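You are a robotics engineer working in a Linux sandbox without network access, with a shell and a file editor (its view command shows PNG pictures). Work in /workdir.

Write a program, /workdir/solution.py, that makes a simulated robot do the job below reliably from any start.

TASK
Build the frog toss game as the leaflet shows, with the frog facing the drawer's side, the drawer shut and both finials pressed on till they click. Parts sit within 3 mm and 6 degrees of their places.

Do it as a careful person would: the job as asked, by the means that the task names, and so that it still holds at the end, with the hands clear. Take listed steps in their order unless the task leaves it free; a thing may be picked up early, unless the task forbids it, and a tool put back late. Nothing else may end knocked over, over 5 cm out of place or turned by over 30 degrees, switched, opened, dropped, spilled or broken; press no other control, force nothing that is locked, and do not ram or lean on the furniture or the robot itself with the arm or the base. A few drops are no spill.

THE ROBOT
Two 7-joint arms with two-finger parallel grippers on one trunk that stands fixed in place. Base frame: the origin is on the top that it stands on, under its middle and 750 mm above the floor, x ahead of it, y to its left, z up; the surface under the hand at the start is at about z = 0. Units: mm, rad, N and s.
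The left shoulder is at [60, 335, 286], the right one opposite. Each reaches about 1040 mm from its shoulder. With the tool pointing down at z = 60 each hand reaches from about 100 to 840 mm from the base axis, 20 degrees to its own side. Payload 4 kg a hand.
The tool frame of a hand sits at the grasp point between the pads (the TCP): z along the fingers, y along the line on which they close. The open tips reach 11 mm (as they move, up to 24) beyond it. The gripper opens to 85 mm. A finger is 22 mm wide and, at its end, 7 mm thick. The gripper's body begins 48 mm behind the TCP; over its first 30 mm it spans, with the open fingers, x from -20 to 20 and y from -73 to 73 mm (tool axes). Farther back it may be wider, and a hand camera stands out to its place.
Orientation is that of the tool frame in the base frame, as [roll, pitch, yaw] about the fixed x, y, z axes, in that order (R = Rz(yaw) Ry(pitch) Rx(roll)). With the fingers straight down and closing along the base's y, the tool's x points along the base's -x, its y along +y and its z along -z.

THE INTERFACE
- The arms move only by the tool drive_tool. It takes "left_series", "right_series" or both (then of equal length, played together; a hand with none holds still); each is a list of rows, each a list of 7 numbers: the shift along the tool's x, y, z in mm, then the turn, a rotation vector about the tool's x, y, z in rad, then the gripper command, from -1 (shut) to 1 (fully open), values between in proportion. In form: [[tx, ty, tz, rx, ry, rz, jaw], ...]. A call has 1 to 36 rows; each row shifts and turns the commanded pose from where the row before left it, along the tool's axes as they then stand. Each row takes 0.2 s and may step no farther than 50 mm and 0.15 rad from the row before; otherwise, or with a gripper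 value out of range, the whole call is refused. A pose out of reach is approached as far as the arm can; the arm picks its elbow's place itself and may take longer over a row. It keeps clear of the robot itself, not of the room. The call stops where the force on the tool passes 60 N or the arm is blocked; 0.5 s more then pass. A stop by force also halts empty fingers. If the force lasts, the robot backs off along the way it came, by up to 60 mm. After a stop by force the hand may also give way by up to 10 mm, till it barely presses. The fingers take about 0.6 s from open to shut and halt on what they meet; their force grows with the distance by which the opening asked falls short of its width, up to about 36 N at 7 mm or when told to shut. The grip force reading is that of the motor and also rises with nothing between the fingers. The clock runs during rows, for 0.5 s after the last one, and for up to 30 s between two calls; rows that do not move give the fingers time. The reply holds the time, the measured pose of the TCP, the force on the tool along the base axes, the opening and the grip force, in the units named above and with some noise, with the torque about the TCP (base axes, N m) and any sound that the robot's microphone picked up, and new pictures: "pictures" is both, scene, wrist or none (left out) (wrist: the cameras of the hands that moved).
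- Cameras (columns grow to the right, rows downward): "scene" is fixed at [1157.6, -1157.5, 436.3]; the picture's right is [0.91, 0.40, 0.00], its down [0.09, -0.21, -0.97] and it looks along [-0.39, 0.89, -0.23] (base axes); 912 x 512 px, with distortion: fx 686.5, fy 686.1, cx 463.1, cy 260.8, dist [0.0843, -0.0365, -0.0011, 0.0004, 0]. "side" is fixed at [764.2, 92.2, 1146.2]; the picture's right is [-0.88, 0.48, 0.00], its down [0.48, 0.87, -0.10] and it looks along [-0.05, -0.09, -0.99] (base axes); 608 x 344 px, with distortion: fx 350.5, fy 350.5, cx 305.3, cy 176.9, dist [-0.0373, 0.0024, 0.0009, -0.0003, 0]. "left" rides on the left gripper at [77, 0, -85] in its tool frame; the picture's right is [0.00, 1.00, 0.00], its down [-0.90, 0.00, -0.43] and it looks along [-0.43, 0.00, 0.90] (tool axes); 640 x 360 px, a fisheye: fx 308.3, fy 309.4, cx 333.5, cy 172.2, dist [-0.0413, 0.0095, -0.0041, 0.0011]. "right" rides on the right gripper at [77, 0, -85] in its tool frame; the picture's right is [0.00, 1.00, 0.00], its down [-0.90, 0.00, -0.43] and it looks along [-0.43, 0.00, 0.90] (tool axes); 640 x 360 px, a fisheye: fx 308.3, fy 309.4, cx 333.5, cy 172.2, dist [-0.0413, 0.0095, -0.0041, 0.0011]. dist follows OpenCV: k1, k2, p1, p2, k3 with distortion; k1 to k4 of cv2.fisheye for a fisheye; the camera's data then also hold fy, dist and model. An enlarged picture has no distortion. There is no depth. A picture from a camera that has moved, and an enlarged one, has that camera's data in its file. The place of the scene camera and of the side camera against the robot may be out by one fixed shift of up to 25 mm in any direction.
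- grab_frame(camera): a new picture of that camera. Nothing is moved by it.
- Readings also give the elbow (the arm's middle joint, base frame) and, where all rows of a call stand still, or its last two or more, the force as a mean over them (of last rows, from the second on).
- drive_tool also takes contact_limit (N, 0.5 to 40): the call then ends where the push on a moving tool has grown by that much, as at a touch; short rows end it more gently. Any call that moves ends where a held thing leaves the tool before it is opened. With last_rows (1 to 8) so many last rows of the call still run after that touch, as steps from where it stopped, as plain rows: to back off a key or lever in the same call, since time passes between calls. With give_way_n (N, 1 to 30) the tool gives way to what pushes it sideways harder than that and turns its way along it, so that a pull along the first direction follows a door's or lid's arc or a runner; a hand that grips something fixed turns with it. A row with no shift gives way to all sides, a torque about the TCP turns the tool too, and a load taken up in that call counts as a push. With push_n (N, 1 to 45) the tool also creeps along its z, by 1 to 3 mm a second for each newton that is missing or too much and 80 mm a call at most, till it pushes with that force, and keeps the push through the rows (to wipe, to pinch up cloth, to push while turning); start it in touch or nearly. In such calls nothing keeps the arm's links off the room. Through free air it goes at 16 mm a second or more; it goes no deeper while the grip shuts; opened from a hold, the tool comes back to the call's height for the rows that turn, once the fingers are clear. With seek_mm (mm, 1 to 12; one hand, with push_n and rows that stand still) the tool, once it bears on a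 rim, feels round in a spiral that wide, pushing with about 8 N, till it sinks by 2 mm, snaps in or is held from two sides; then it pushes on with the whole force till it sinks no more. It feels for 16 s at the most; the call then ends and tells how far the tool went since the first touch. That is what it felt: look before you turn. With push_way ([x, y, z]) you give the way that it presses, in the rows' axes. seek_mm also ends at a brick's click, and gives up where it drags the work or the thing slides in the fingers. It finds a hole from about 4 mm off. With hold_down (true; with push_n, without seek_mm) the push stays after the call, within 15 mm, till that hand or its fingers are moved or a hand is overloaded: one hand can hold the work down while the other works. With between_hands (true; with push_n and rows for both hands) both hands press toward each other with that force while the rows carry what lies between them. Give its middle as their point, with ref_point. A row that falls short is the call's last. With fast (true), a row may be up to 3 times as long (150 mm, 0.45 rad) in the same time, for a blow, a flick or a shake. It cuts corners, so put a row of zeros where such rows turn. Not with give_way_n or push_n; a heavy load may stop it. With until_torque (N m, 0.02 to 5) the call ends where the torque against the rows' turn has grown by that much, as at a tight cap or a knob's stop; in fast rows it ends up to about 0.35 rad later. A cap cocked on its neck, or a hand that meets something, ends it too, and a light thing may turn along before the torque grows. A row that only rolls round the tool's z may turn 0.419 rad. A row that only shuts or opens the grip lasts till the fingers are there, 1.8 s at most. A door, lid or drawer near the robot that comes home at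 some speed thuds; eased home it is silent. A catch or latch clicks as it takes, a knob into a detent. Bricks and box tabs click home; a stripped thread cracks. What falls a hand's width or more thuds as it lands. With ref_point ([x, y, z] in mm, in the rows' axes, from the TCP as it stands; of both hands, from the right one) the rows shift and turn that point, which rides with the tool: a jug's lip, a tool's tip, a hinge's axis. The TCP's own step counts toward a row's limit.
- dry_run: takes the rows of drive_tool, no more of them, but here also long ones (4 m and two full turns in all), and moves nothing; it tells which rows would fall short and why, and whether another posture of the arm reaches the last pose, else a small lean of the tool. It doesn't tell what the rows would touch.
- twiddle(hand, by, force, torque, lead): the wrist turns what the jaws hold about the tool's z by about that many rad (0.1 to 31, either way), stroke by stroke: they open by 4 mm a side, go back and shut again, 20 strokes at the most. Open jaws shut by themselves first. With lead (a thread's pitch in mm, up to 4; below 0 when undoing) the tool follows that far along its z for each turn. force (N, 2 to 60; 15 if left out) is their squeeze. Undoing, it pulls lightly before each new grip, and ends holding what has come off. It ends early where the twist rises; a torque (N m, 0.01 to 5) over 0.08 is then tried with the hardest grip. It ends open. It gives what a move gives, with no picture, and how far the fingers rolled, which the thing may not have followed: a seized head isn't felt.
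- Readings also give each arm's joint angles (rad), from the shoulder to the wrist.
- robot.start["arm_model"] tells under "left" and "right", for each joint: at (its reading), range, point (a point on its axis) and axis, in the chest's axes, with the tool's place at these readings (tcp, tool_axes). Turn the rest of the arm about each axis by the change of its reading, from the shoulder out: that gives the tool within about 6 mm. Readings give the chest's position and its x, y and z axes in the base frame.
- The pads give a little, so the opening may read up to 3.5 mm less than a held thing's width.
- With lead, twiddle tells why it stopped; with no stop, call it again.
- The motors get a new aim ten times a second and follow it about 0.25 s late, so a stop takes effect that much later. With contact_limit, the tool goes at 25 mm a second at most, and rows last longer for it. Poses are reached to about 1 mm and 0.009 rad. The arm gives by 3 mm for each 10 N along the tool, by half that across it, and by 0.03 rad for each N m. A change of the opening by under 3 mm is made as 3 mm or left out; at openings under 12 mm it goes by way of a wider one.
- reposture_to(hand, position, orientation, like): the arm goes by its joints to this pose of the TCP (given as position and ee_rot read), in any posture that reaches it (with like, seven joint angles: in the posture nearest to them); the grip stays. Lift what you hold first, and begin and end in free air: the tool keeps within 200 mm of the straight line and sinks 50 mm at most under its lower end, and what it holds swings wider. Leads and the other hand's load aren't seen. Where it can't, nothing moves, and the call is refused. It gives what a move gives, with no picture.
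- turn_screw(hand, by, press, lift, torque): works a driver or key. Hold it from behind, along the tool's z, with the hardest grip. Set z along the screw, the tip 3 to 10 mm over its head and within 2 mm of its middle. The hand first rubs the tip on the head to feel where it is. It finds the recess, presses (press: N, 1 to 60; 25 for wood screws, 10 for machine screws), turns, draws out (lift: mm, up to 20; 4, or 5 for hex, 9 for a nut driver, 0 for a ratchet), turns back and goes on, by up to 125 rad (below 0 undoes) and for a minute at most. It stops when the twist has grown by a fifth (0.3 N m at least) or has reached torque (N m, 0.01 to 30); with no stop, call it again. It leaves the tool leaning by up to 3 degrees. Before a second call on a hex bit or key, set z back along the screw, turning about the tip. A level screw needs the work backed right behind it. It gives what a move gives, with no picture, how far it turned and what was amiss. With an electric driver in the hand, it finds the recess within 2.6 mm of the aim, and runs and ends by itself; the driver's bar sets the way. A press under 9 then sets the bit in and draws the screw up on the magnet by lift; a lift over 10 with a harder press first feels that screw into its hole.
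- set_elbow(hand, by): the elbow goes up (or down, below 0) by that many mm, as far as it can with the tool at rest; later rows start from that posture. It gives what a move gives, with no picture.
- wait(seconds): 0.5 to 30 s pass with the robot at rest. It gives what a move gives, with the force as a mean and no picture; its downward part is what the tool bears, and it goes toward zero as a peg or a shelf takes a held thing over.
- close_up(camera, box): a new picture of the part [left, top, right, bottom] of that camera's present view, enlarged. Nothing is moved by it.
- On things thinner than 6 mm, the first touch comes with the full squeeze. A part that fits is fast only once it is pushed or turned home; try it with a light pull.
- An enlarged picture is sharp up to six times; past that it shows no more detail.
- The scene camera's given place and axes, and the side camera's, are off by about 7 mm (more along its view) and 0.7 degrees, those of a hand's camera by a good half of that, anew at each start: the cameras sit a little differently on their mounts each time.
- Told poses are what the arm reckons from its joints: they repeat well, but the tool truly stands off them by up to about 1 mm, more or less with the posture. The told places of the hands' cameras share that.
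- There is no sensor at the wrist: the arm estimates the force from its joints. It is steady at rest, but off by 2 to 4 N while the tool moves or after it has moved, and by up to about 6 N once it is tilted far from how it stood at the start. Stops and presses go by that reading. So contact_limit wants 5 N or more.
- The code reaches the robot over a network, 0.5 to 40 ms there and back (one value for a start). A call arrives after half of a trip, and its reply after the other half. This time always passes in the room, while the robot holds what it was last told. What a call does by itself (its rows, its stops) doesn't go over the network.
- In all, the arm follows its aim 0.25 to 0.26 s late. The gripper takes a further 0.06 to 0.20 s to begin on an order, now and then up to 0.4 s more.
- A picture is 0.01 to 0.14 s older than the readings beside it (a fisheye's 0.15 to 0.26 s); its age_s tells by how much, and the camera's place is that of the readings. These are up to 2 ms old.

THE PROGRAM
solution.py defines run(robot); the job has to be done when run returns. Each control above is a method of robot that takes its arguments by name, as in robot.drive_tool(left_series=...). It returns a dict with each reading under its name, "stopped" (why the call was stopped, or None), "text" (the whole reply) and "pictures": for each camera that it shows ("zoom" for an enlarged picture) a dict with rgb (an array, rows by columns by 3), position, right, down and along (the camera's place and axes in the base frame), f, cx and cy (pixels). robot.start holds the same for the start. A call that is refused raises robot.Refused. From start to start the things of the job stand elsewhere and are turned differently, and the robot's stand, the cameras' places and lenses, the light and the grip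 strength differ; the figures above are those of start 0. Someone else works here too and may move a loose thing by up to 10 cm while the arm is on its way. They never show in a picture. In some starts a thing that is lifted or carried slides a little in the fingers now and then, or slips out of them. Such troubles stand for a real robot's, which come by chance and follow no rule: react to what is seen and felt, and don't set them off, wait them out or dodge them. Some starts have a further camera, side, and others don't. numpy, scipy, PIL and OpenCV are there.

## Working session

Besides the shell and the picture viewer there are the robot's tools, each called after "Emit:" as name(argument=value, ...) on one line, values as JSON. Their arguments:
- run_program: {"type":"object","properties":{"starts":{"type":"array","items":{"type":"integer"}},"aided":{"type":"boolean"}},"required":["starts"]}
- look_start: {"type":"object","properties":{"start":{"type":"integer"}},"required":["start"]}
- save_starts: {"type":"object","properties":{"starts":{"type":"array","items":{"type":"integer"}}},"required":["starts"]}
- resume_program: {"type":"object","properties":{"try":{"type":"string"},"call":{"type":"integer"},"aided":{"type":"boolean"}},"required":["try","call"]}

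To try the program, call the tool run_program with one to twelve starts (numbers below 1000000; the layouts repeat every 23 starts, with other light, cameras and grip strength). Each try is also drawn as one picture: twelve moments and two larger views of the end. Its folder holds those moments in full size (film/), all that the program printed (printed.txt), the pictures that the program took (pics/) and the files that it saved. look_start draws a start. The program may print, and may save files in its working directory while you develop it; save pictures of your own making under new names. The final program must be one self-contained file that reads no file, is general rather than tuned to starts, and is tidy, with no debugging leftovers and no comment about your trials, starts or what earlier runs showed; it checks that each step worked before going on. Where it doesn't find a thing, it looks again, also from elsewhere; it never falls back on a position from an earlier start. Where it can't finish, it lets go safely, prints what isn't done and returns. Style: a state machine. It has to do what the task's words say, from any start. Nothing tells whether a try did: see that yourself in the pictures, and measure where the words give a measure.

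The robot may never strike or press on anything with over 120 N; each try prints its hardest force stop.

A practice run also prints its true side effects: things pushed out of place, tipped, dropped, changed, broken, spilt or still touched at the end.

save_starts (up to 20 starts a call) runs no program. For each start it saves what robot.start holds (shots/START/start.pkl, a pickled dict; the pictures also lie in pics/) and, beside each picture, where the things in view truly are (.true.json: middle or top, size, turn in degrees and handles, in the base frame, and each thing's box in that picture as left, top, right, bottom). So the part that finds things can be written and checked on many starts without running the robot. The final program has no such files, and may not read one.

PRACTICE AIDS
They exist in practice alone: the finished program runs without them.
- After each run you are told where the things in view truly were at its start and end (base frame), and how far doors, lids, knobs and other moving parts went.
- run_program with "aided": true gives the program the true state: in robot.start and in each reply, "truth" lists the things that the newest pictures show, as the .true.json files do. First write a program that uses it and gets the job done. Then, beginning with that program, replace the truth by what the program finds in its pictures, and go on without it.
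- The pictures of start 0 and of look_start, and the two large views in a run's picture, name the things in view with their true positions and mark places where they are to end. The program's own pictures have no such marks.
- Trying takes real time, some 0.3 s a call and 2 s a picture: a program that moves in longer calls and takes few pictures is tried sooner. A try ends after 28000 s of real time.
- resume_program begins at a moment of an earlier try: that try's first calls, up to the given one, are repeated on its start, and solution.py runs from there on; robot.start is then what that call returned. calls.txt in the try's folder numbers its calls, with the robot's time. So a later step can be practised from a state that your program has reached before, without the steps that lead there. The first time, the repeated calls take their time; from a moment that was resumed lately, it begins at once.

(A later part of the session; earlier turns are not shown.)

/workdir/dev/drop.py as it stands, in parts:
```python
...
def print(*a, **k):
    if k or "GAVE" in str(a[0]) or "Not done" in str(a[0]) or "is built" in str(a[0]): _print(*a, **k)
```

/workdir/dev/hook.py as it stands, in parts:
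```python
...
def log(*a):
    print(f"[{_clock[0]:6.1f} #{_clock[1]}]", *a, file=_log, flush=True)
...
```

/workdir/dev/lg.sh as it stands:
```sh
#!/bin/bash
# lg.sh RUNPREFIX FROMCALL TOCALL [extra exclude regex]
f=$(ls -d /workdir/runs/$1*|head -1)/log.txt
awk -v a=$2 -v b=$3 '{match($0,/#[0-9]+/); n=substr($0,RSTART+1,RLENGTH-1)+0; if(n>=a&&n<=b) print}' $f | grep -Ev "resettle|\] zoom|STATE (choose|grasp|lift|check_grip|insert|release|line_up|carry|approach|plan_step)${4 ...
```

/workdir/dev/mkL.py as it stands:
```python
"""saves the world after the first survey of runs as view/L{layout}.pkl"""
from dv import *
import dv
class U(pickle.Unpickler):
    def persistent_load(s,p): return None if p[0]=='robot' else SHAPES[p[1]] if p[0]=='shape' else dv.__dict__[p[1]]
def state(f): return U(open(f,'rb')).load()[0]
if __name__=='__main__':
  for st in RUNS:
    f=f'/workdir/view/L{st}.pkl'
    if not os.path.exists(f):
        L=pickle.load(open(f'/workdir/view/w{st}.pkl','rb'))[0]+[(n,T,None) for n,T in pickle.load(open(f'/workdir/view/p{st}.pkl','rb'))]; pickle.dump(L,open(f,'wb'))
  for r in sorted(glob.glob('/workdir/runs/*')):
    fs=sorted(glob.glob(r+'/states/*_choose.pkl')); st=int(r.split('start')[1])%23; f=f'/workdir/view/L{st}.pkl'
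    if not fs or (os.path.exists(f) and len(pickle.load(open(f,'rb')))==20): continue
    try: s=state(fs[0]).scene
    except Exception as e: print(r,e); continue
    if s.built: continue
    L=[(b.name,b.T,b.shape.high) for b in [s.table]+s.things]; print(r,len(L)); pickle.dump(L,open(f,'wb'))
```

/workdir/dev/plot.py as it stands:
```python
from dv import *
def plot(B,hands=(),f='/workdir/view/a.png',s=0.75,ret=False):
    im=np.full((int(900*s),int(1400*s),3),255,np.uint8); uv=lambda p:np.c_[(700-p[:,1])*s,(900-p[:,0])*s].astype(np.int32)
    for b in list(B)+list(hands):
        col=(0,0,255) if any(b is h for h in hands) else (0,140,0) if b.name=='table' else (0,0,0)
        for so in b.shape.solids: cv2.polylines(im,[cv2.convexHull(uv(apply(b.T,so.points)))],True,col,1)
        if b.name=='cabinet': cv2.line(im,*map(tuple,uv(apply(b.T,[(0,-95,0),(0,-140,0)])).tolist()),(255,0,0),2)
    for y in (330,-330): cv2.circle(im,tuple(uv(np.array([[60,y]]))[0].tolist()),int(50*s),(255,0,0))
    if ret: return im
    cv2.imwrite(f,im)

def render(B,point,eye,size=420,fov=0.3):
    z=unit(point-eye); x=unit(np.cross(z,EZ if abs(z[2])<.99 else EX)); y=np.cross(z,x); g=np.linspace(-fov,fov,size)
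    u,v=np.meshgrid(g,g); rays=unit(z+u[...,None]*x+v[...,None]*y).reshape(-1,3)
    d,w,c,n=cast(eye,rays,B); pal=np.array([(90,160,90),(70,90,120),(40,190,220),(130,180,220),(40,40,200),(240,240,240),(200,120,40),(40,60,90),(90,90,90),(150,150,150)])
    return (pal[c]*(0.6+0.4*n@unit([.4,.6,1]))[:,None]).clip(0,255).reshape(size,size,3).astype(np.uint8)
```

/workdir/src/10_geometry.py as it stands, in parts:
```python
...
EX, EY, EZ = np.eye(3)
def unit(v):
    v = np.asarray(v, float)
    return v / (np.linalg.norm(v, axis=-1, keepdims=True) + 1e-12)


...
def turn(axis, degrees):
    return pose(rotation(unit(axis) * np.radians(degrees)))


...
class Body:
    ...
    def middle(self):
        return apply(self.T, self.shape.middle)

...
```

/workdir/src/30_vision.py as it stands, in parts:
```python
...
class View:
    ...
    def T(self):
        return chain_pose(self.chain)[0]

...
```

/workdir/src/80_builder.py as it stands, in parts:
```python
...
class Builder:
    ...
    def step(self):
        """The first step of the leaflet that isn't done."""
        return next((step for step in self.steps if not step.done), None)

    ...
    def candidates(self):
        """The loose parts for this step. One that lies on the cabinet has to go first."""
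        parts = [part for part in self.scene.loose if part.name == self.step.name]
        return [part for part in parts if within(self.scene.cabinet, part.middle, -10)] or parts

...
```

Emit:
run_program(starts=[47,50,53,61])

```text
start 47: the program ran to its end; ended at 4294 s after 2813 calls; force stops 1, the hardest at 60 N; side effects: sapo finial2 on the floor; sapo back was dropped, not set down; sapo bridge0 was dropped, not set down; sapo wheel was dropped, not set down; picture: runs/029_start47/film.png
truly, at the start (base frame, mm): frog game cabinet middle [457.0, -11.0, 48.0], turned 148.0 degrees; short post middle [427.0, 305.0, 38.0], turned 135.0 degrees; short post middle [560.0, 119.0, 11.0], turned 52.0 degrees; tall post middle [584.0, 208.0, 77.0], turned 85.0 degrees; tall post middle [649.0, 202.0, 77.0], turned 85.0 degrees; back board middle [577.0, 404.0, 61.0], turned 175.0 degrees; front rail middle [573.0, 363.0, 23.0], turned 175.0 degrees; side fence middle [604.0, 318.0, 58.0], turned 175.0 degrees; side fence middle [601.0, 276.0, 58.0], turned 175.0 degrees; brass bridge middle [587.0, -375.0, 31.0], turned -30.0 degrees; brass bridge middle [688.0, -274.0, 23.0], turned 98.0 degrees; brass frog middle [633.0, -225.0, 40.0], turned 90.0 degrees; paddle wheel middle [564.0, -275.0, 30.0], turned 90.0 degrees; token drawer middle [454.0, -305.0, 30.0], turned 90.0 degrees; finial middle [677.0, -446.0, 12.0], turned -18.0 degrees; finial middle [665.0, -335.0, 20.0], turned 41.0 degrees
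truly, at the end (base frame, mm): frog game cabinet middle [441.0, -9.0, 48.0], turned -10.0 degrees; short post middle [313.0, -68.0, 83.0], turned -10.0 degrees; short post middle [541.0, -109.0, 83.0], turned 80.0 degrees; tall post middle [570.0, 50.0, 120.0], turned 170.0 degrees; tall post middle [342.0, 92.0, 120.0], turned -100.0 degrees; back board middle [540.0, 266.0, 57.0], turned -7.0 degrees; front rail middle [686.0, -20.0, 3.0], turned 167.0 degrees; side fence middle [371.0, -291.0, 14.0], turned 92.0 degrees; side fence middle [602.0, 282.0, 58.0], turned 175.0 degrees; brass bridge middle [333.0, -109.0, 23.0], turned 159.0 degrees; brass bridge middle [372.0, -33.0, 82.0], turned -10.0 degrees; brass frog middle [447.0, 23.0, 88.0], turned -11.0 degrees; paddle wheel middle [435.0, -49.0, 88.0], turned -11.0 degrees; token drawer middle [434.0, -44.0, 32.0], turned -10.0 degrees; finial middle [1502.0, 675.0, -738.0], turned -45.0 degrees; finial middle [342.0, 92.0, 190.0], turned -161.0 degrees
GAVE UP bridge
GAVE UP back board
GAVE UP front rail
GAVE UP side fence
GAVE UP side fence
GAVE UP finial
The game is built.

start 50: the program ran to its end; ended at 707 s after 650 calls; force stops 0; side effects: none; picture: runs/029_start50/film.png
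truly, at the start (base frame, mm): frog game cabinet middle [553.0, 59.0, 48.0], turned 177.0 degrees; short post middle [356.0, 345.0, 38.0], turned -76.0 degrees; short post middle [480.0, 466.0, 30.0], turned 90.0 degrees; tall post middle [540.0, 238.0, 77.0], turned 88.0 degrees; tall post middle [605.0, 236.0, 77.0], turned 88.0 degrees; back board middle [521.0, 433.0, 61.0], turned 178.0 degrees; front rail middle [519.0, 391.0, 23.0], turned 178.0 degrees; side fence middle [553.0, 348.0, 58.0], turned 178.0 degrees; side fence middle [552.0, 306.0, 58.0], turned 178.0 degrees; brass bridge middle [665.0, -397.0, 27.0], turned -63.0 degrees; brass bridge middle [685.0, -281.0, 27.0], turned -117.0 degrees; brass frog middle [559.0, -139.0, 37.0], turned -59.0 degrees; paddle wheel middle [564.0, -225.0, 30.0], turned 90.0 degrees; token drawer middle [411.0, -204.0, 30.0], turned 86.0 degrees; finial middle [577.0, -398.0, 12.0], turned -157.0 degrees; finial middle [565.0, -305.0, 20.0], turned 90.0 degrees
truly, at the end (base frame, mm): frog game cabinet middle [419.0, 58.0, 48.0], turned 90.0 degrees; short post middle [356.0, 345.0, 38.0], turned -76.0 degrees; short post middle [480.0, 466.0, 30.0], turned 90.0 degrees; tall post middle [540.0, 238.0, 77.0], turned 88.0 degrees; tall post middle [605.0, 236.0, 77.0], turned 88.0 degrees; back board middle [521.0, 433.0, 61.0], turned 178.0 degrees; front rail middle [519.0, 391.0, 23.0], turned 178.0 degrees; side fence middle [553.0, 348.0, 58.0], turned 178.0 degrees; side fence middle [552.0, 306.0, 58.0], turned 178.0 degrees; brass bridge middle [665.0, -397.0, 27.0], turned -63.0 degrees; brass bridge middle [685.0, -281.0, 27.0], turned -117.0 degrees; brass frog middle [558.0, -140.0, 37.0],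 turned -58.0 degrees; paddle wheel middle [564.0, -225.0, 30.0], turned 90.0 degrees; token drawer middle [468.0, -138.0, 68.0], turned 89.0 degrees; finial middle [577.0, -398.0, 12.0], turned -157.0 degrees; finial middle [565.0, -305.0, 20.0], turned 90.0 degrees
GAVE UP drawer
Not done: drawer, frog, wheel, bridge, bridge, tall post, tall post, short post, short post, back board, front rail, side fence, side fence, finial, finial

start 53: the program ran to its end; ended at 2952 s after 1903 calls; force stops 0; side effects: none; picture: runs/029_start53/film.png
truly, at the start (base frame, mm): frog game cabinet middle [539.0, 14.0, 48.0], turned -22.0 degrees; short post middle [446.0, 375.0, 38.0], turned -24.0 degrees; short post middle [672.0, 435.0, 30.0], turned 166.0 degrees; tall post middle [601.0, 214.0, 77.0], turned 87.0 degrees; tall post middle [666.0, 210.0, 77.0], turned 87.0 degrees; back board middle [586.0, 410.0, 61.0], turned 177.0 degrees; front rail middle [584.0, 368.0, 23.0], turned 177.0 degrees; side fence middle [617.0, 324.0, 58.0], turned 177.0 degrees; side fence middle [615.0, 282.0, 58.0], turned 177.0 degrees; brass bridge middle [674.0, -377.0, 31.0], turned 79.0 degrees; brass bridge middle [731.0, -325.0, 23.0], turned -105.0 degrees; brass frog middle [708.0, -188.0, 38.0], turned -27.0 degrees; paddle wheel middle [604.0, -245.0, 30.0], turned 89.0 degrees; token drawer middle [493.0, -273.0, 30.0], turned 89.0 degrees; finial middle [563.0, -428.0, 12.0], turned -2.0 degrees; finial middle [603.0, -325.0, 20.0], turned 89.0 degrees
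truly, at the end (base frame, mm): frog game cabinet middle [471.0, 30.0, 48.0], turned -10.0 degrees; short post middle [572.0, -70.0, 83.0], turned 80.0 degrees; short post middle [343.0, -29.0, 83.0], turned -12.0 degrees; tall post middle [600.0, 90.0, 120.0], turned 170.0 degrees; tall post middle [371.0, 130.0, 120.0], turned -100.0 degrees; back board middle [486.0, 110.0, 121.0], turned -10.0 degrees; front rail middle [646.0, 409.0, 21.0], turned -143.0 degrees; side fence middle [586.0, 9.0, 118.0], turned 80.0 degrees; side fence middle [326.0, -14.0, 50.0], turned 80.0 degrees; brass bridge middle [529.0, -16.0, 82.0], turned -10.0 degrees; brass bridge middle [402.0, 6.0, 82.0], turned 169.0 degrees; brass frog middle [477.0, 62.0, 88.0], turned -10.0 degrees; paddle wheel middle [465.0, -9.0, 88.0], turned -10.0 degrees; token drawer middle [466.0, -5.0, 32.0], turned -10.0 degrees; finial middle [600.0, 90.0, 190.0], turned -125.0 degrees; finial middle [371.0, 130.0, 190.0], turned -19.0 degrees
GAVE UP front rail
GAVE UP side fence
The game is built.

start 61: the program ran to its end; ended at 2315 s after 1445 calls; force stops 0; side effects: none; picture: runs/029_start61/film.png
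truly, at the start (base frame, mm): frog game cabinet middle [431.0, -54.0, 48.0], turned 15.0 degrees; short post middle [213.0, 125.0, 38.0], turned -135.0 degrees; short post middle [305.0, 171.0, 38.0], turned 88.0 degrees; tall post middle [373.0, 192.0, 77.0], turned 133.0 degrees; tall post middle [420.0, 236.0, 77.0], turned 133.0 degrees; back board middle [222.0, 318.0, 61.0], turned -137.0 degrees; front rail middle [250.0, 287.0, 23.0], turned -137.0 degrees; side fence middle [305.0, 280.0, 58.0], turned -137.0 degrees; side fence middle [333.0, 249.0, 58.0], turned -137.0 degrees; brass bridge middle [605.0, -132.0, 27.0], turned 76.0 degrees; brass bridge middle [795.0, -96.0, 27.0], turned 77.0 degrees; brass frog middle [718.0, -92.0, 40.0], turned 136.0 degrees; paddle wheel middle [706.0, -176.0, 30.0], turned 136.0 degrees; token drawer middle [640.0, -328.0, 30.0], turned 142.0 degrees; finial middle [847.0, -159.0, 20.0], turned 79.0 degrees; finial middle [763.0, -216.0, 20.0], turned -116.0 degrees
truly, at the end (base frame, mm): frog game cabinet middle [411.0, -88.0, 48.0], turned 140.0 degrees; short post middle [552.0, -101.0, 83.0], turned 140.0 degrees; short post middle [374.0, 49.0, 83.0], turned -130.0 degrees; tall post middle [270.0, -76.0, 120.0], turned -40.0 degrees; tall post middle [447.0, -225.0, 120.0], turned 49.0 degrees; back board middle [538.0, 24.0, 43.0], turned -77.0 degrees; front rail middle [464.0, -26.0, 91.0], turned -40.0 degrees; side fence middle [275.0, 35.0, 9.0], turned -132.0 degrees; side fence middle [500.0, -163.0, 118.0], turned -130.0 degrees; brass bridge middle [385.0, -20.0, 82.0], turned -40.0 degrees; brass bridge middle [483.0, -102.0, 82.0], turned -40.0 degrees; brass frog middle [390.0, -114.0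, 88.0], turned 141.0 degrees; paddle wheel middle [437.0, -57.0, 88.0], turned -40.0 degrees; token drawer middle [434.0, -61.0, 32.0], turned 140.0 degrees; finial middle [447.0, -225.0, 190.0], turned -28.0 degrees; finial middle [270.0, -76.0, 190.0], turned 173.0 degrees
GAVE UP back board
GAVE UP side fence
The game is built.
```

```bash
cd /workdir; cat > dev/ds.sh <<'E'
#!/bin/bash
# ds.sh RUNPREFIX: drops and their setbacks
for r in /workdir/runs/$1*; do echo "== $(basename $r)"; grep -E "\] (DROP|SETBACK|GAVE|EXCEPTION|dragged|hand over)|passed its limit" $r/log.txt | grep -v "for the test\|slipped out\|TEXT" | sed -E 's/^\[ *[0-9.]+ (#[0-9]+)\]/\1/; s/ row [0-9]+ of [0-9]+//; s/ +/ /g; s/\[ /[/g; s/\. / /g; s/\.\]/]/g; s/in cabinet frame/cab/; s/SETBACK //' | cut -c1-${W:-90} | awk '{k=$0; sub(/^#[0-9]+ /,"",k); if(k==p){n++}else{if(n)printf " x%d",n+1; n=0; if($2=="DROP")printf "\n%s",$0; else printf " | %s",$0}; p=k} END{print ""}'; done
E
chmod +x dev/ds.sh; dev/ds.sh 029
```

```text
== 029_start47
 | #141 the fingers missed the drawer
#175 DROP drawer [406 -217 160] bottom 137 cab [1 -210 160]
#244 DROP frog [508 -59 189] bottom 159 cab [74 -37 189]
#311 DROP wheel [498 -161 145] bottom 129 cab [83 -139 145]
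#386 DROP bridge [428 -123 183] bottom 160 cab [7 -114 183] | #450 the bridge didn't go in | #472 no grasp was found | #478 dragged [-30 0 0] [1.72 0.58 -8.19] [5.3 0.3 5.2] | #488 no grasp was found | #494 dragged [-30 0 0] [0.18 0.61 -14.44] [1.7 -0.3 2.4] | #533 no grasp was found | #539 dragged [-28.98 7.76 0 ] [0.17 0.98 -12.7 ] [1.8 -0.8 1.4] | #550 no grasp was found | #556 dragged [-28.98 7.76 0 ] [-0.22 -0.26 -8.56] [2.4 0.6 0.1] | #566 no grasp was found | #572 dragged [-25.98 15 0 ] [0.62 -0.87 -8.19] [2.3 -0.2 1.7] | #584 no grasp was found | #590 dragged [-28.98 7.76 0 ] [0.01 0.33 -7.98] [1.5 0 1.4] | #601 no grasp was found | #607 dragged [-28.98 7.76 0 ] [-0.13 -0.01 -8.21] [0.6 0.7 1.9] | #618 no grasp was found | #624 dragged [30 0 0] [-6.07 -2.83 -8.21] [-8.5 -7.5 9.9] | #636 no grasp was found | #642 dragged [-28.98 7.76 0 ] [-0.54 -0.28 -8.16] [1.9 1.5 0.5] | #654 no grasp was found | #660 dragged [-30 0 0] [0.69 -1.04 -11.52] [2.1 0.6 2.9] | #706 no grasp was found | #706 GAVE UP bridge
#724 DROP tall post [414 121 182] bottom 115 cab [-50 124 182]
#826 DROP tall post [440 -259 225] bottom 214 cab [44 -245 225]
#894 DROP short post [321 -42 285] bottom 255 cab [-113 -53 285]
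#998 DROP short post [453 -242 154] bottom 140 cab [53 -227 154]
#1084 DROP back board [507 214 297] bottom 226 cab [24 232 297] | #1182 no grasp was found x9 | #1286 GAVE UP back board
#1304 DROP front rail [446 -29 264] bottom 248 cab [9 -19 265] | #1438 no grasp was found | #1444 dragged [110 0 0] [-1.41 0.38 -7 ] [-1.7 0.3 6.1] | #1454 no grasp was found | #1460 dragged [30 0 0] [-0.72 0.28 -9.22] [-2.1 0.3 5.5] | #1470 no grasp was found | #1476 dragged [30 0 0] [-0.86 0.3 -14.11] [1 -0.1 2.2] | #1486 no grasp was found | #1492 dragged [30 0 0] [0.13 -0.34 -14.09] [-1.5 0.7 1.4] | #1502 no grasp was found | #1508 dragged [30 0 0] [-0.23 0.24 -14.07] [0.2 -0.6 1.6] | #1518 no grasp was found | #1524 dragged [30 0 0] [-0.27 0.31 -14.7 ] [0.7 -1 0.4] | #1574 the fingers missed the front rail | #1585 no grasp was found x2 | #1594 GAVE UP front rail
#1613 DROP side fence [336 20 274] bottom 224 cab [-109 10 275] | #1651 no grasp was found | #1657 dragged [15 25.98 0 ] [0.29 -0.11 -14.33] [-0.4 0.9 0.4] | #1715 no grasp was found | #1772 STOP drive_tool stopped in row 5 (right hand): the force on the tool passed its limi | #1775 the fingers missed the side fence | #1784 no grasp was found x6 | #1846 GAVE UP side fence | #1846 no grasp was found x11 | #1987 GAVE UP side fence
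#1997 DROP finial [432 -28 244] bottom 232 cab [-6 -20 245]
#2091 DROP finial [581 -5 223] bottom 211 cab [137 30 224] | #2351 it wasn't found x3 | #2772 GAVE UP finial | #2788 it has come open
== 029_start50
 | #102 the cabinet didn't get to its place: stopped in row 8 (left hand): the held thing lef
#149 DROP drawer [422 -187 160] bottom 137 cab [-248 -3 160] | #487 it wasn't found x2 | #646 GAVE UP drawer
== 029_start53

#102 DROP cabinet [494 24 65] bottom 19 cab [18 -2 44]
#147 DROP drawer [491 -273 149] bottom 126 cab [73 -294 149]
#210 DROP frog [477 63 178] bottom 148 cab [0 33 178]
#283 DROP wheel [604 -245 51] bottom 35 cab [178 -247 51]
#336 DROP bridge [673 -375 47] bottom 23 cab [270 -363 47]
#388 DROP bridge [630 -269 138] bottom 115 cab [209 -266 138] | #458 the fingers missed the bridge
#574 DROP tall post [397 137 181] bottom 115 cab [-92 92 182] | #644 no grasp was found | #650 dragged [0 110 0] [-0.65 0.72 -14.04] [-0.5 -3.9 2.6] | #660 no grasp was found | #666 dragged [0 110 0] [-1.59 -0.35 -14.54] [0.9 -4.4 0.7] | #711 no grasp was found | #718 dragged [0 75 0] [-0.61 -0.45 -11.89] [0.7 -3 3.2] | #730 no grasp was found | #736 dragged [0 75 0] [-0.51 -0.11 -11.46] [-0.5 -0.7 2.1] | #749 no grasp was found | #755 dragged [0 110 0] [-0.52 0.17 -11.42] [-1.2 -4.9 -0.1] | #765 no grasp was found | #771 dragged [0 75 0] [0 0.34 -11.04] [-1.6 -3.9 -0.7] | #820 no grasp was found | #827 dragged [0 50 0] [0.25 -1.82 -6.08] [0.7 -6.5 7.6]
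#852 DROP tall post [412 -46 203] bottom 192 cab [-45 -84 203]
#976 DROP short post [490 219 190] bottom 160 cab [-14 190 190]
#1089 DROP back board [588 409 323] bottom 269 cab [48 394 323]
#1138 DROP front rail [566 304 264] bottom 248 cab [45 286 265] | #1179 no grasp was found | #1185 dragged [30 0 0] [-0.23 -0.11 -14.68] [-1.4 -5.1 2.6] | #1195 no grasp was found | #1201 dragged [30 0 0] [-0.06 -0.17 -14.39] [0.9 -3.1 2.4] | #1211 no grasp was found | #1217 dragged [30 0 0] [-0.07 -0.82 -14.32] [-0.9 -4.6 -0.7] | #1227 no grasp was found | #1233 dragged [30 0 0] [-0.3 -0.21 -14.23] [-0.5 -3.9 1.3] | #1243 no grasp was found | #1249 dragged [30 0 0] [-0.02 1.05 -14.53] [0.3 -3.7 0.4] | #1259 no grasp was found | #1265 dragged [30 0 0] [-0.12 -0.19 -14.36] [0.2 -4.5 0.9] | #1275 no grasp was found | #1281 dragged [30 0 0] [-0.66 0.03 -14.5 ] [-0.6 -1.9 1.2] | #1291 no grasp was found | #1297 dragged [30 0 0] [-1.32 -0.23 -14.12] [-0.2 -2.1 2.4] | #1307 no grasp was found | #1307 GAVE UP front rail
#1319 DROP side fence [357 50 365] bottom 315 cab [-116 -0 365] | #1416 no grasp was found | #1422 dragged [30 0 0] [-0.35 0.15 -8.76] [-1.7 -2.7 0.8] | #1432 no grasp was found | #1438 dragged [30 0 0] [0.4 -1.33 -10.98] [0.7 -3.3 0.9] | #1449 no grasp was found | #1455 dragged [25.98 15 0 ] [-0.43 -0.78 -6.8 ] [0 -5 0] | #1466 no grasp was found | #1472 dragged [30 0 0] [0.05 -0.19 -8.03] [-1.3 -2.2 2.3] | #1482 no grasp was found | #1488 dragged [30 0 0] [-0.64 -0.36 -10.65] [-0.8 -3.3 -0.3] | #1499 no grasp was found | #1505 dragged [30 0 0] [-0.79 0.02 -8.29] [-0.8 -4.1 1 ] | #1515 no grasp was found | #1521 dragged [30 0 0] [-0.42 -0.43 -10.16] [-1.1 -2.4 1.2] | #1532 no grasp was found | #1538 dragged [-30 0 0] [0.25 0.17 -7.23] [-0.4 -2.4 1 ] | #1551 no grasp was found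 | #1551 GAVE UP side fence
#1563 DROP side fence [586 9 275] bottom 224 cab [116 -0 275]
#1737 DROP finial [533 -187 244] bottom 232 cab [98 -203 245]
#1804 DROP finial [563 -429 42] bottom 30 cab [170 -435 42]
== 029_start61

#122 DROP drawer [639 -330 210] bottom 187 cab [-329 39 210] | #154 the right hand has no clear way x2
#237 DROP frog [390 -114 189] bottom 160 cab [0 33 190]
#318 DROP wheel [608 -133 173] bottom 157 cab [-179 -93 174]
#422 DROP bridge [585 -180 68] bottom 58 cab [-192 -42 68]
#544 DROP tall post [404 20 226] bottom 160 cab [75 -79 226]
#621 DROP tall post [600 -280 153] bottom 142 cab [-268 25 153]
#673 DROP short post [228 114 190] bottom 160 cab [270 -37 190]
#743 DROP short post [347 98 144] bottom 113 cab [169 -102 144]
#838 DROP back board [420 48 299] bottom 243 cab [81 -110 300] | #874 no grasp was found x9 | #946 GAVE UP back board
#956 DROP front rail [256 288 206] bottom 191 cab [361 -188 207] | #985 hand over <<run_path>.Plan object at 0x7fd0301b3410> [<<run_path>.Leg object at 0x7fd
#1029 DROP side fence [334 249 274] bottom 223 cab [275 -209 275]
#1110 DROP side fence [320 35 245] bottom 195 cab [149 -36 246] | #1149 no grasp was found x9 | #1221 GAVE UP side fence
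#1236 DROP finial [717 -220 244] bottom 232 cab [-318 -96 245]
#1331 DROP finial [419 -131 239] bottom 224 cab [-34 27 240]
```

```bash
cd /workdir/dev; cat > rs.py <<'E'
"""rs.py RUN:CALL ... renders the loose part of the current step in the choose state at or before the call"""
from mkL import *
from plot import *
def st(spec):
    r,n=spec.split(':'); fs=[f for f in sorted(glob.glob(f'/workdir/runs/{r}*/states/*_choose.pkl')) if int(os.path.basename(f)[:4])<=int(n)]
    return state(fs[-1])
if __name__=='__main__':
    ims=[]
    for spec in sys.argv[1:]:
        b=st(spec); s=b.scene; C=b.candidates(); P=min(C,key=lambda p:np.linalg.norm(p.middle-b.last_seen)) if C else None
        c=P.middle if P else b.last_seen
        print(spec,b.step.name,P and (P.middle.round(),'y-axis',P.T[:3,1],'z-axis',P.T[:3,2]),[(l.colour,l.middle.round()) for l in s.lumps])
        out=unit((c-s.cabinet.middle)*[1,1,0]+[0.1,0,0])
        im=np.vstack([render(s.obstacles+[s.table],c,c+e,300,0.38) for e in (np.array((-1,0.01,520.)),turn(EZ,50)[:3,:3]@out*400+[0,0,260])])
        cv2.putText(im,spec,(4,16),0,0.5,(0,0,0),2); ims.append(im)
    while len(ims)%4: ims.append(0*ims[0])
    cv2.imwrite('/workdir/view/a.png',np.vstack([np.hstack(ims[i:i+4]) for i in range(0,len(ims),4)]))
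E
python3 rs.py 029_start47:1182 029_start47:1438 029_start47:1651 029_start53:1179 029_start53:1416 029_start61:874 029_start61:1149 029_start53:644 | sed 's/array//g'
```

```text
029_start47:1182 back board (([541., 267.,  59.]), 'y-axis', ([-0.11, -0.9 ,  0.43]), 'z-axis', ([-0.05, -0.43, -0.9 ])) []
029_start47:1438 front rail (([439., -33.,  86.]), 'y-axis', ([0.16, 0.95, 0.25]), 'z-axis', ([ 0.04,  0.25, -0.97])) []
029_start47:1651 side fence (([584., 279.,  67.]), 'y-axis', ([-0.07,  0.86, -0.51]), 'z-axis', ([0.06, 0.52, 0.85])) []
029_start53:1179 front rail (([614., 356.,  66.]), 'y-axis', ([0.34, 0.37, 0.87]), 'z-axis', ([ 0.74, -0.67, -0.  ])) []
029_start53:1416 side fence (([616., 318.,  58.]), 'y-axis', ([0.05, 0.99, 0.14]), 'z-axis', ([-0.01, -0.14,  0.99])) [(5, ([329., -31.,  70.])), (5, ([463., -27.,  80.])), (5, ([311.,  67., 128.])), (5, ([425., -79.,  86.]))]
029_start61:874 back board (([536.,  23.,  45.]), 'y-axis', ([0.23, 0.28, 0.93]), 'z-axis', ([-0.95, -0.12,  0.27])) []
029_start61:1149 side fence (([274.,  35.,  11.]), 'y-axis', ([-0.1 ,  0.1 , -0.99]), 'z-axis', ([-0.73,  0.67,  0.14])) []
029_start53:644 tall post (([345., 118.,  12.]), 'y-axis', ([-0.08,  0.01,  1.  ]), 'z-axis', ([-0.16, -0.99, -0.01])) []
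```

View /workdir/view/a.png

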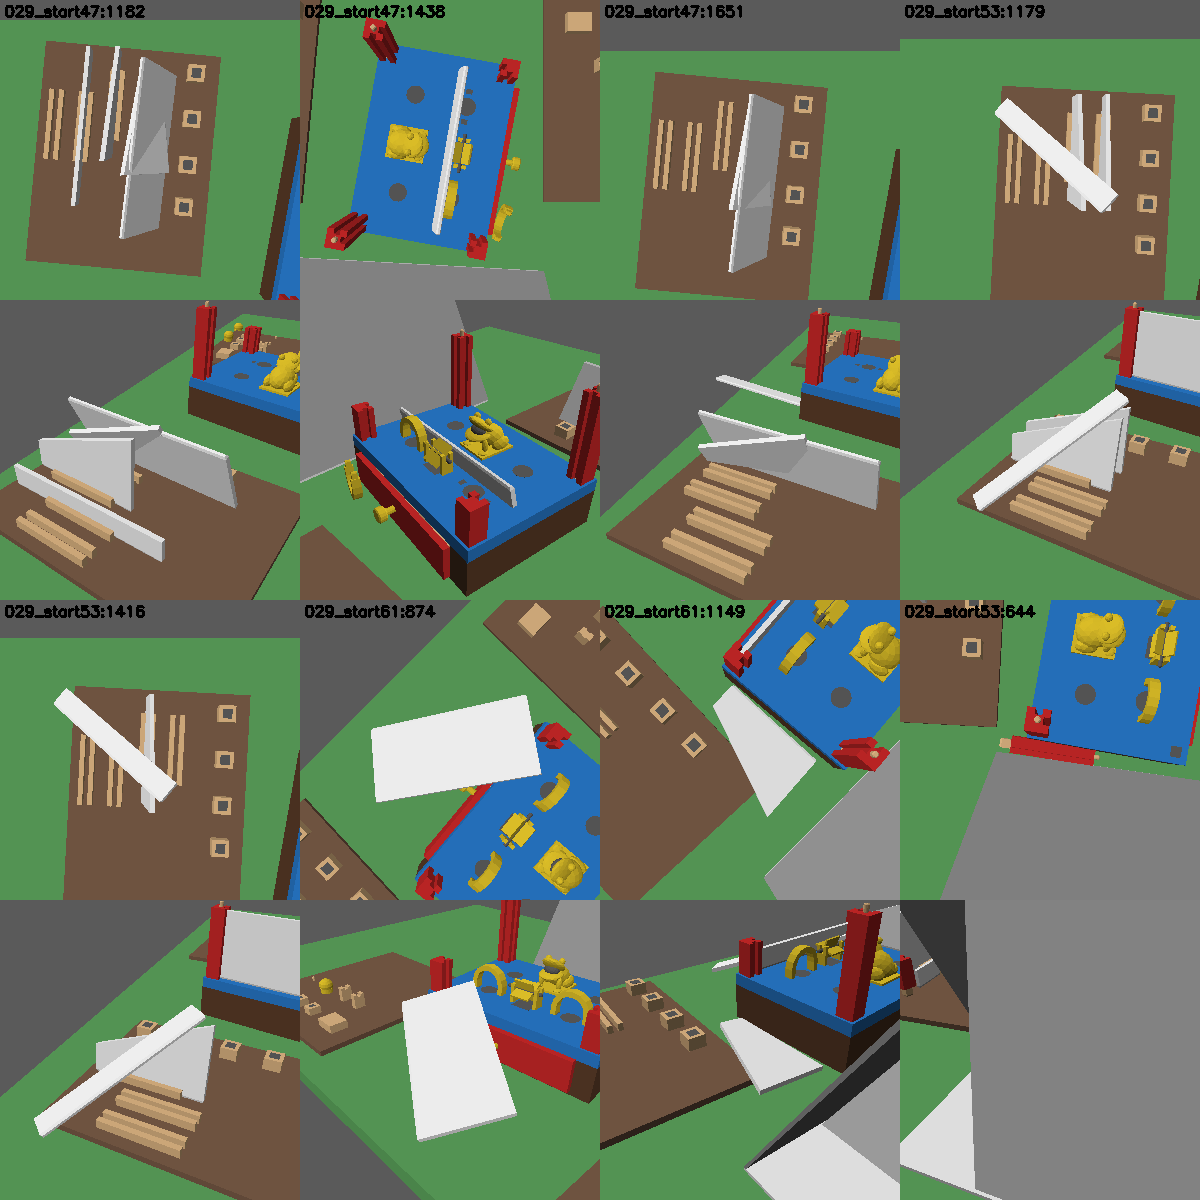

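```bash
cd /workdir; X="watch|entry|entered|inserted|confirm|TEXT|grooves|elbow|STOP.*as much|STATE"; W=150 dev/lg.sh 029_start47 386 472 "$X" | head -32; echo; W=150 dev/lg.sh 029_start47 1524 1590 "$X" | head -22; echo; W=170 dev/lg.sh 029_start53 1319 1416 "$X" | head -24
```

```text
[502.8 #386] DROP bridge row 10 of 19 [428. -123. 183.] bottom 160 in cabinet frame [7. -114. 183.]
[503.9 #387] SETBACK the right arm was stopped on its way: dropped for the test
[505.0 #388] SETBACK the bridge slipped out of the fingers
[512.5 #397] look again bridge 0.14 [3.73 8.72]
[523.5 #412] lumps [(2, ([348., -110., 28.]), 308)]
[533.5 #426] identify [348. -110. 28.] 3 bridge 1 0.74 [353.37 -112.25 36.8] head -17.0 tilt 169.2
[533.5 #426] plan ('right', 'bridge', ([0., 0., 34.]), (12), 28, 28, 'lean', 1, 0) 0.1 1850 1
[538.1 #429] standoff bridge 0.86 [0.42 -0.33 -0.92] 1.3
[545.1 #433] grasp True 12.1 12 [0.67 0.03 0.26] [-0.2 -1.5 1.]
[556.2 #442] grip bridge 2 [0.86] [0.87 0.88] [0.91 0.09 -1.15] [0.31 -0.71 -0.42] w 12.1
[556.2 #442] line up [-1.21 0.87 -41.13] 0.8
[559.7 #445] grip bridge 2 [0.75 0.69 0.69 0.7 0.62] [0.76 0.87] [0.63 0.27 -1.28] [0.36 -0.28 -0.25] w 12.1
[559.7 #445] line up [-0.59 -0.78 0.34] 0.4
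[565.1 #449] grip bridge 2 [0.73 0.68 0.51 0.58 0.67] [0.73 0.87] [0.59 0.16 -1.1] [0.47 -0.18 -0.12] w 12.1
[565.1 #449] short 8.37 [-0.69 -1.05 8.37] 0.69
[568.8 #450] SETBACK the bridge didn't go in
[576.3 #460] grip bridge 2 [0.85 0.8 0.78 0.79 0.52] [0.86 0.88] [0.82 0.05 -1.26] [0.22 -0.71 -0.35] w 12.1
[576.3 #460] line up [0.54 0.37 -40.44] 0.44
[581.0 #463] grip bridge 2 [0.75 0.71 0.69 0.6 0.71] [0.77 0.86] [0.57 0.21 -1.28] [0.42 -0.52 -0.18] w 12.1
[581.0 #463] line up [-0.01 -0.19 -0.26] 0.73
[586.4 #467] grip bridge 2 [0.74 0.7 0.71 0.7 0.46] [0.75 0.86] [0.21 0.17 -1.12] [0.43 0.48 -0.11] w 12.1
[586.4 #467] short -0.0 [-0.29 0.09 -0.] 1.13
[592.4 #472] check bridge 2 0.72 [0.18 -0.03 -0.12] [0.2 0.1]
[592.4 #472] plan None inf 0 0
[592.4 #472] plan None inf 312 4
[592.4 #472] plan None inf 312 4
[592.4 #472] SETBACK no grasp was found

[2106.9 #1524] dragged [30. 0. 0.] [-0.27 0.31 -14.7] [0.7 -1. 0.4]
[2114.7 #1534] look again front rail 0.1 [5.83 14.84]
[2127.2 #1549] lumps [(5, ([650., -23., 22.]), 1595), (5, ([596., 117., 122.]), 87), (5, ([650., 117., 126.]), 35), (5, ([536., 123., 130.]), 22)]
[2135.4 #1558] identify [650. -23. 22.] 3 front rail 10 0.77 [685.28 -11.49 5.45] head -7.3 tilt 95.1
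[2135.4 #1558] plan None inf 0 0
[2135.4 #1558] plan ('left', 'front rail', ([-60., 0., 15.]), (30), 39, 46, 'lean', 5, 45) 26.16 6 2
[2135.4 #1558] plan None inf 498 274
[2135.4 #1558] plan ('left', 'front rail', ([-60., 0., 15.]), (30), 39, 46, 'lean', 5, 45) 29.51 4 2
[2135.4 #1558] plan ('right', 'front rail', ([30., 0., 22.]), (6), 23, 23, 'lean', 48, 20) 5.18 410 39
[2161.1 #1567] standoff front rail 0.96 [1.79 -0.05 0.58] 0.5
[2167.7 #1571] grasp True 0.0 30 [0.19 -0.04 -0.56] [-0.6 -0.8 -0.8]
[2172.1 #1574] SETBACK the fingers missed the front rail
[2186.5 #1585] look again front rail 0.8 [6.62 6.87]
[2186.5 #1585] plan None inf 0 0
[2186.5 #1585] SETBACK no grasp was found

[2036.5 #1319] DROP side fence row 12 of 19 [357. 50. 365.] bottom 315 in cabinet frame [-116. -0. 365.]
[2037.7 #1320] SETBACK the left arm was stopped on its way: dropped for the test
[2038.6 #1321] SETBACK the side fence slipped out of the fingers
[2048.8 #1330] look again side fence 0.18 [8.29 18.54]
[2063.2 #1345] lumps [(5, ([329., -31., 70.]), 1074), (5, ([463., -27., 80.]), 31), (5, ([311., 67., 128.]), 27), (5, ([425., -79., 86.]), 24)]
[2076.0 #1357] identify [329. -31. 70.] 3 side fence 10 0.37 [269.84 -50.47 110.35] head -3.5 tilt 71.5
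[2082.5 #1366] identify [329. -31. 70.] 5 side fence 10 0.39 [295.8 -115.6 15.77] head -97.6 tilt 36.3
[2094.8 #1376] identify [463. -27. 80.] 3 side fence 0 0 None
[2100.1 #1384] identify [463. -27. 80.] 5 side fence 0 0 None
[2107.7 #1393] identify [311. 67. 128.] 3 side fence 10 0.25 [227.66 86.67 116.92] head -12.1 tilt 37.2
[2114.6 #1399] identify [311. 67. 128.] 5 side fence 10 0.24 [268.23 48.89 78.57] head 42.8 tilt 97.8
[2129.0 #1410] identify [425. -79. 86.] 3 side fence 1 0.17 [531.79 91.76 74.62] head 5.2 tilt 94.6
[2134.7 #1416] identify [425. -79. 86.] 5 side fence 10 0.18 [522.29 104.51 69.98] head 18.3 tilt 93.0
[2134.7 #1416] plan None inf 186 60
[2134.7 #1416] plan ('left', 'side fence', ([30. , 0. , 50.09]), (6), 23, 23, 'lean', 13, 10) 1.84 135 2
[2134.7 #1416] plan None inf 326 0
[2134.7 #1416] plan ('left', 'side fence', ([50. , 0. , 42.15]), (6), 23, 23, 'lean', 13, 10) 2.66 144 1
[2134.7 #1416] plan None inf 460 0
[2134.7 #1416] plan ('left', 'side fence', ([30. , 0. , 50.09]), (6), 23, 23, 'lean', 13, 10) 5.21 204 2
[2134.7 #1416] plan None inf 352 0
[2134.7 #1416] plan ('left', 'side fence', ([50. , 0. , 42.15]), (6), 23, 23, 'lean', 13, 10) 7.92 102 2
[2134.7 #1416] plan None inf 632 0
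[2134.7 #1416] plan ('left', 'side fence', ([30. , 0. , 50.09]), (6), 23, 23, 'lean', 13, 10) 8.96 126 1
[2134.7 #1416] plan None inf 610 0
```

```bash
cd /workdir && ls && wc -l src/*.py && cat dev/build.sh
```

```text
__pycache__
alltruth.txt
dev
pics
runs
shots
solution.py
src
start0
view
    13 src/00_head.py
   212 src/10_geometry.py
   199 src/20_shapes.py
   261 src/30_vision.py
   321 src/35_finding.py
   292 src/40_robot.py
   147 src/50_space.py
   378 src/60_grasps.py
   335 src/70_scene.py
   620 src/80_builder.py
  2778 total
#!/bin/bash
# build.sh [extra dev files]: src + hooks -> solution.py
cd /workdir; cat src/*.py "$@" > solution.py; python3 -m py_compile solution.py
```

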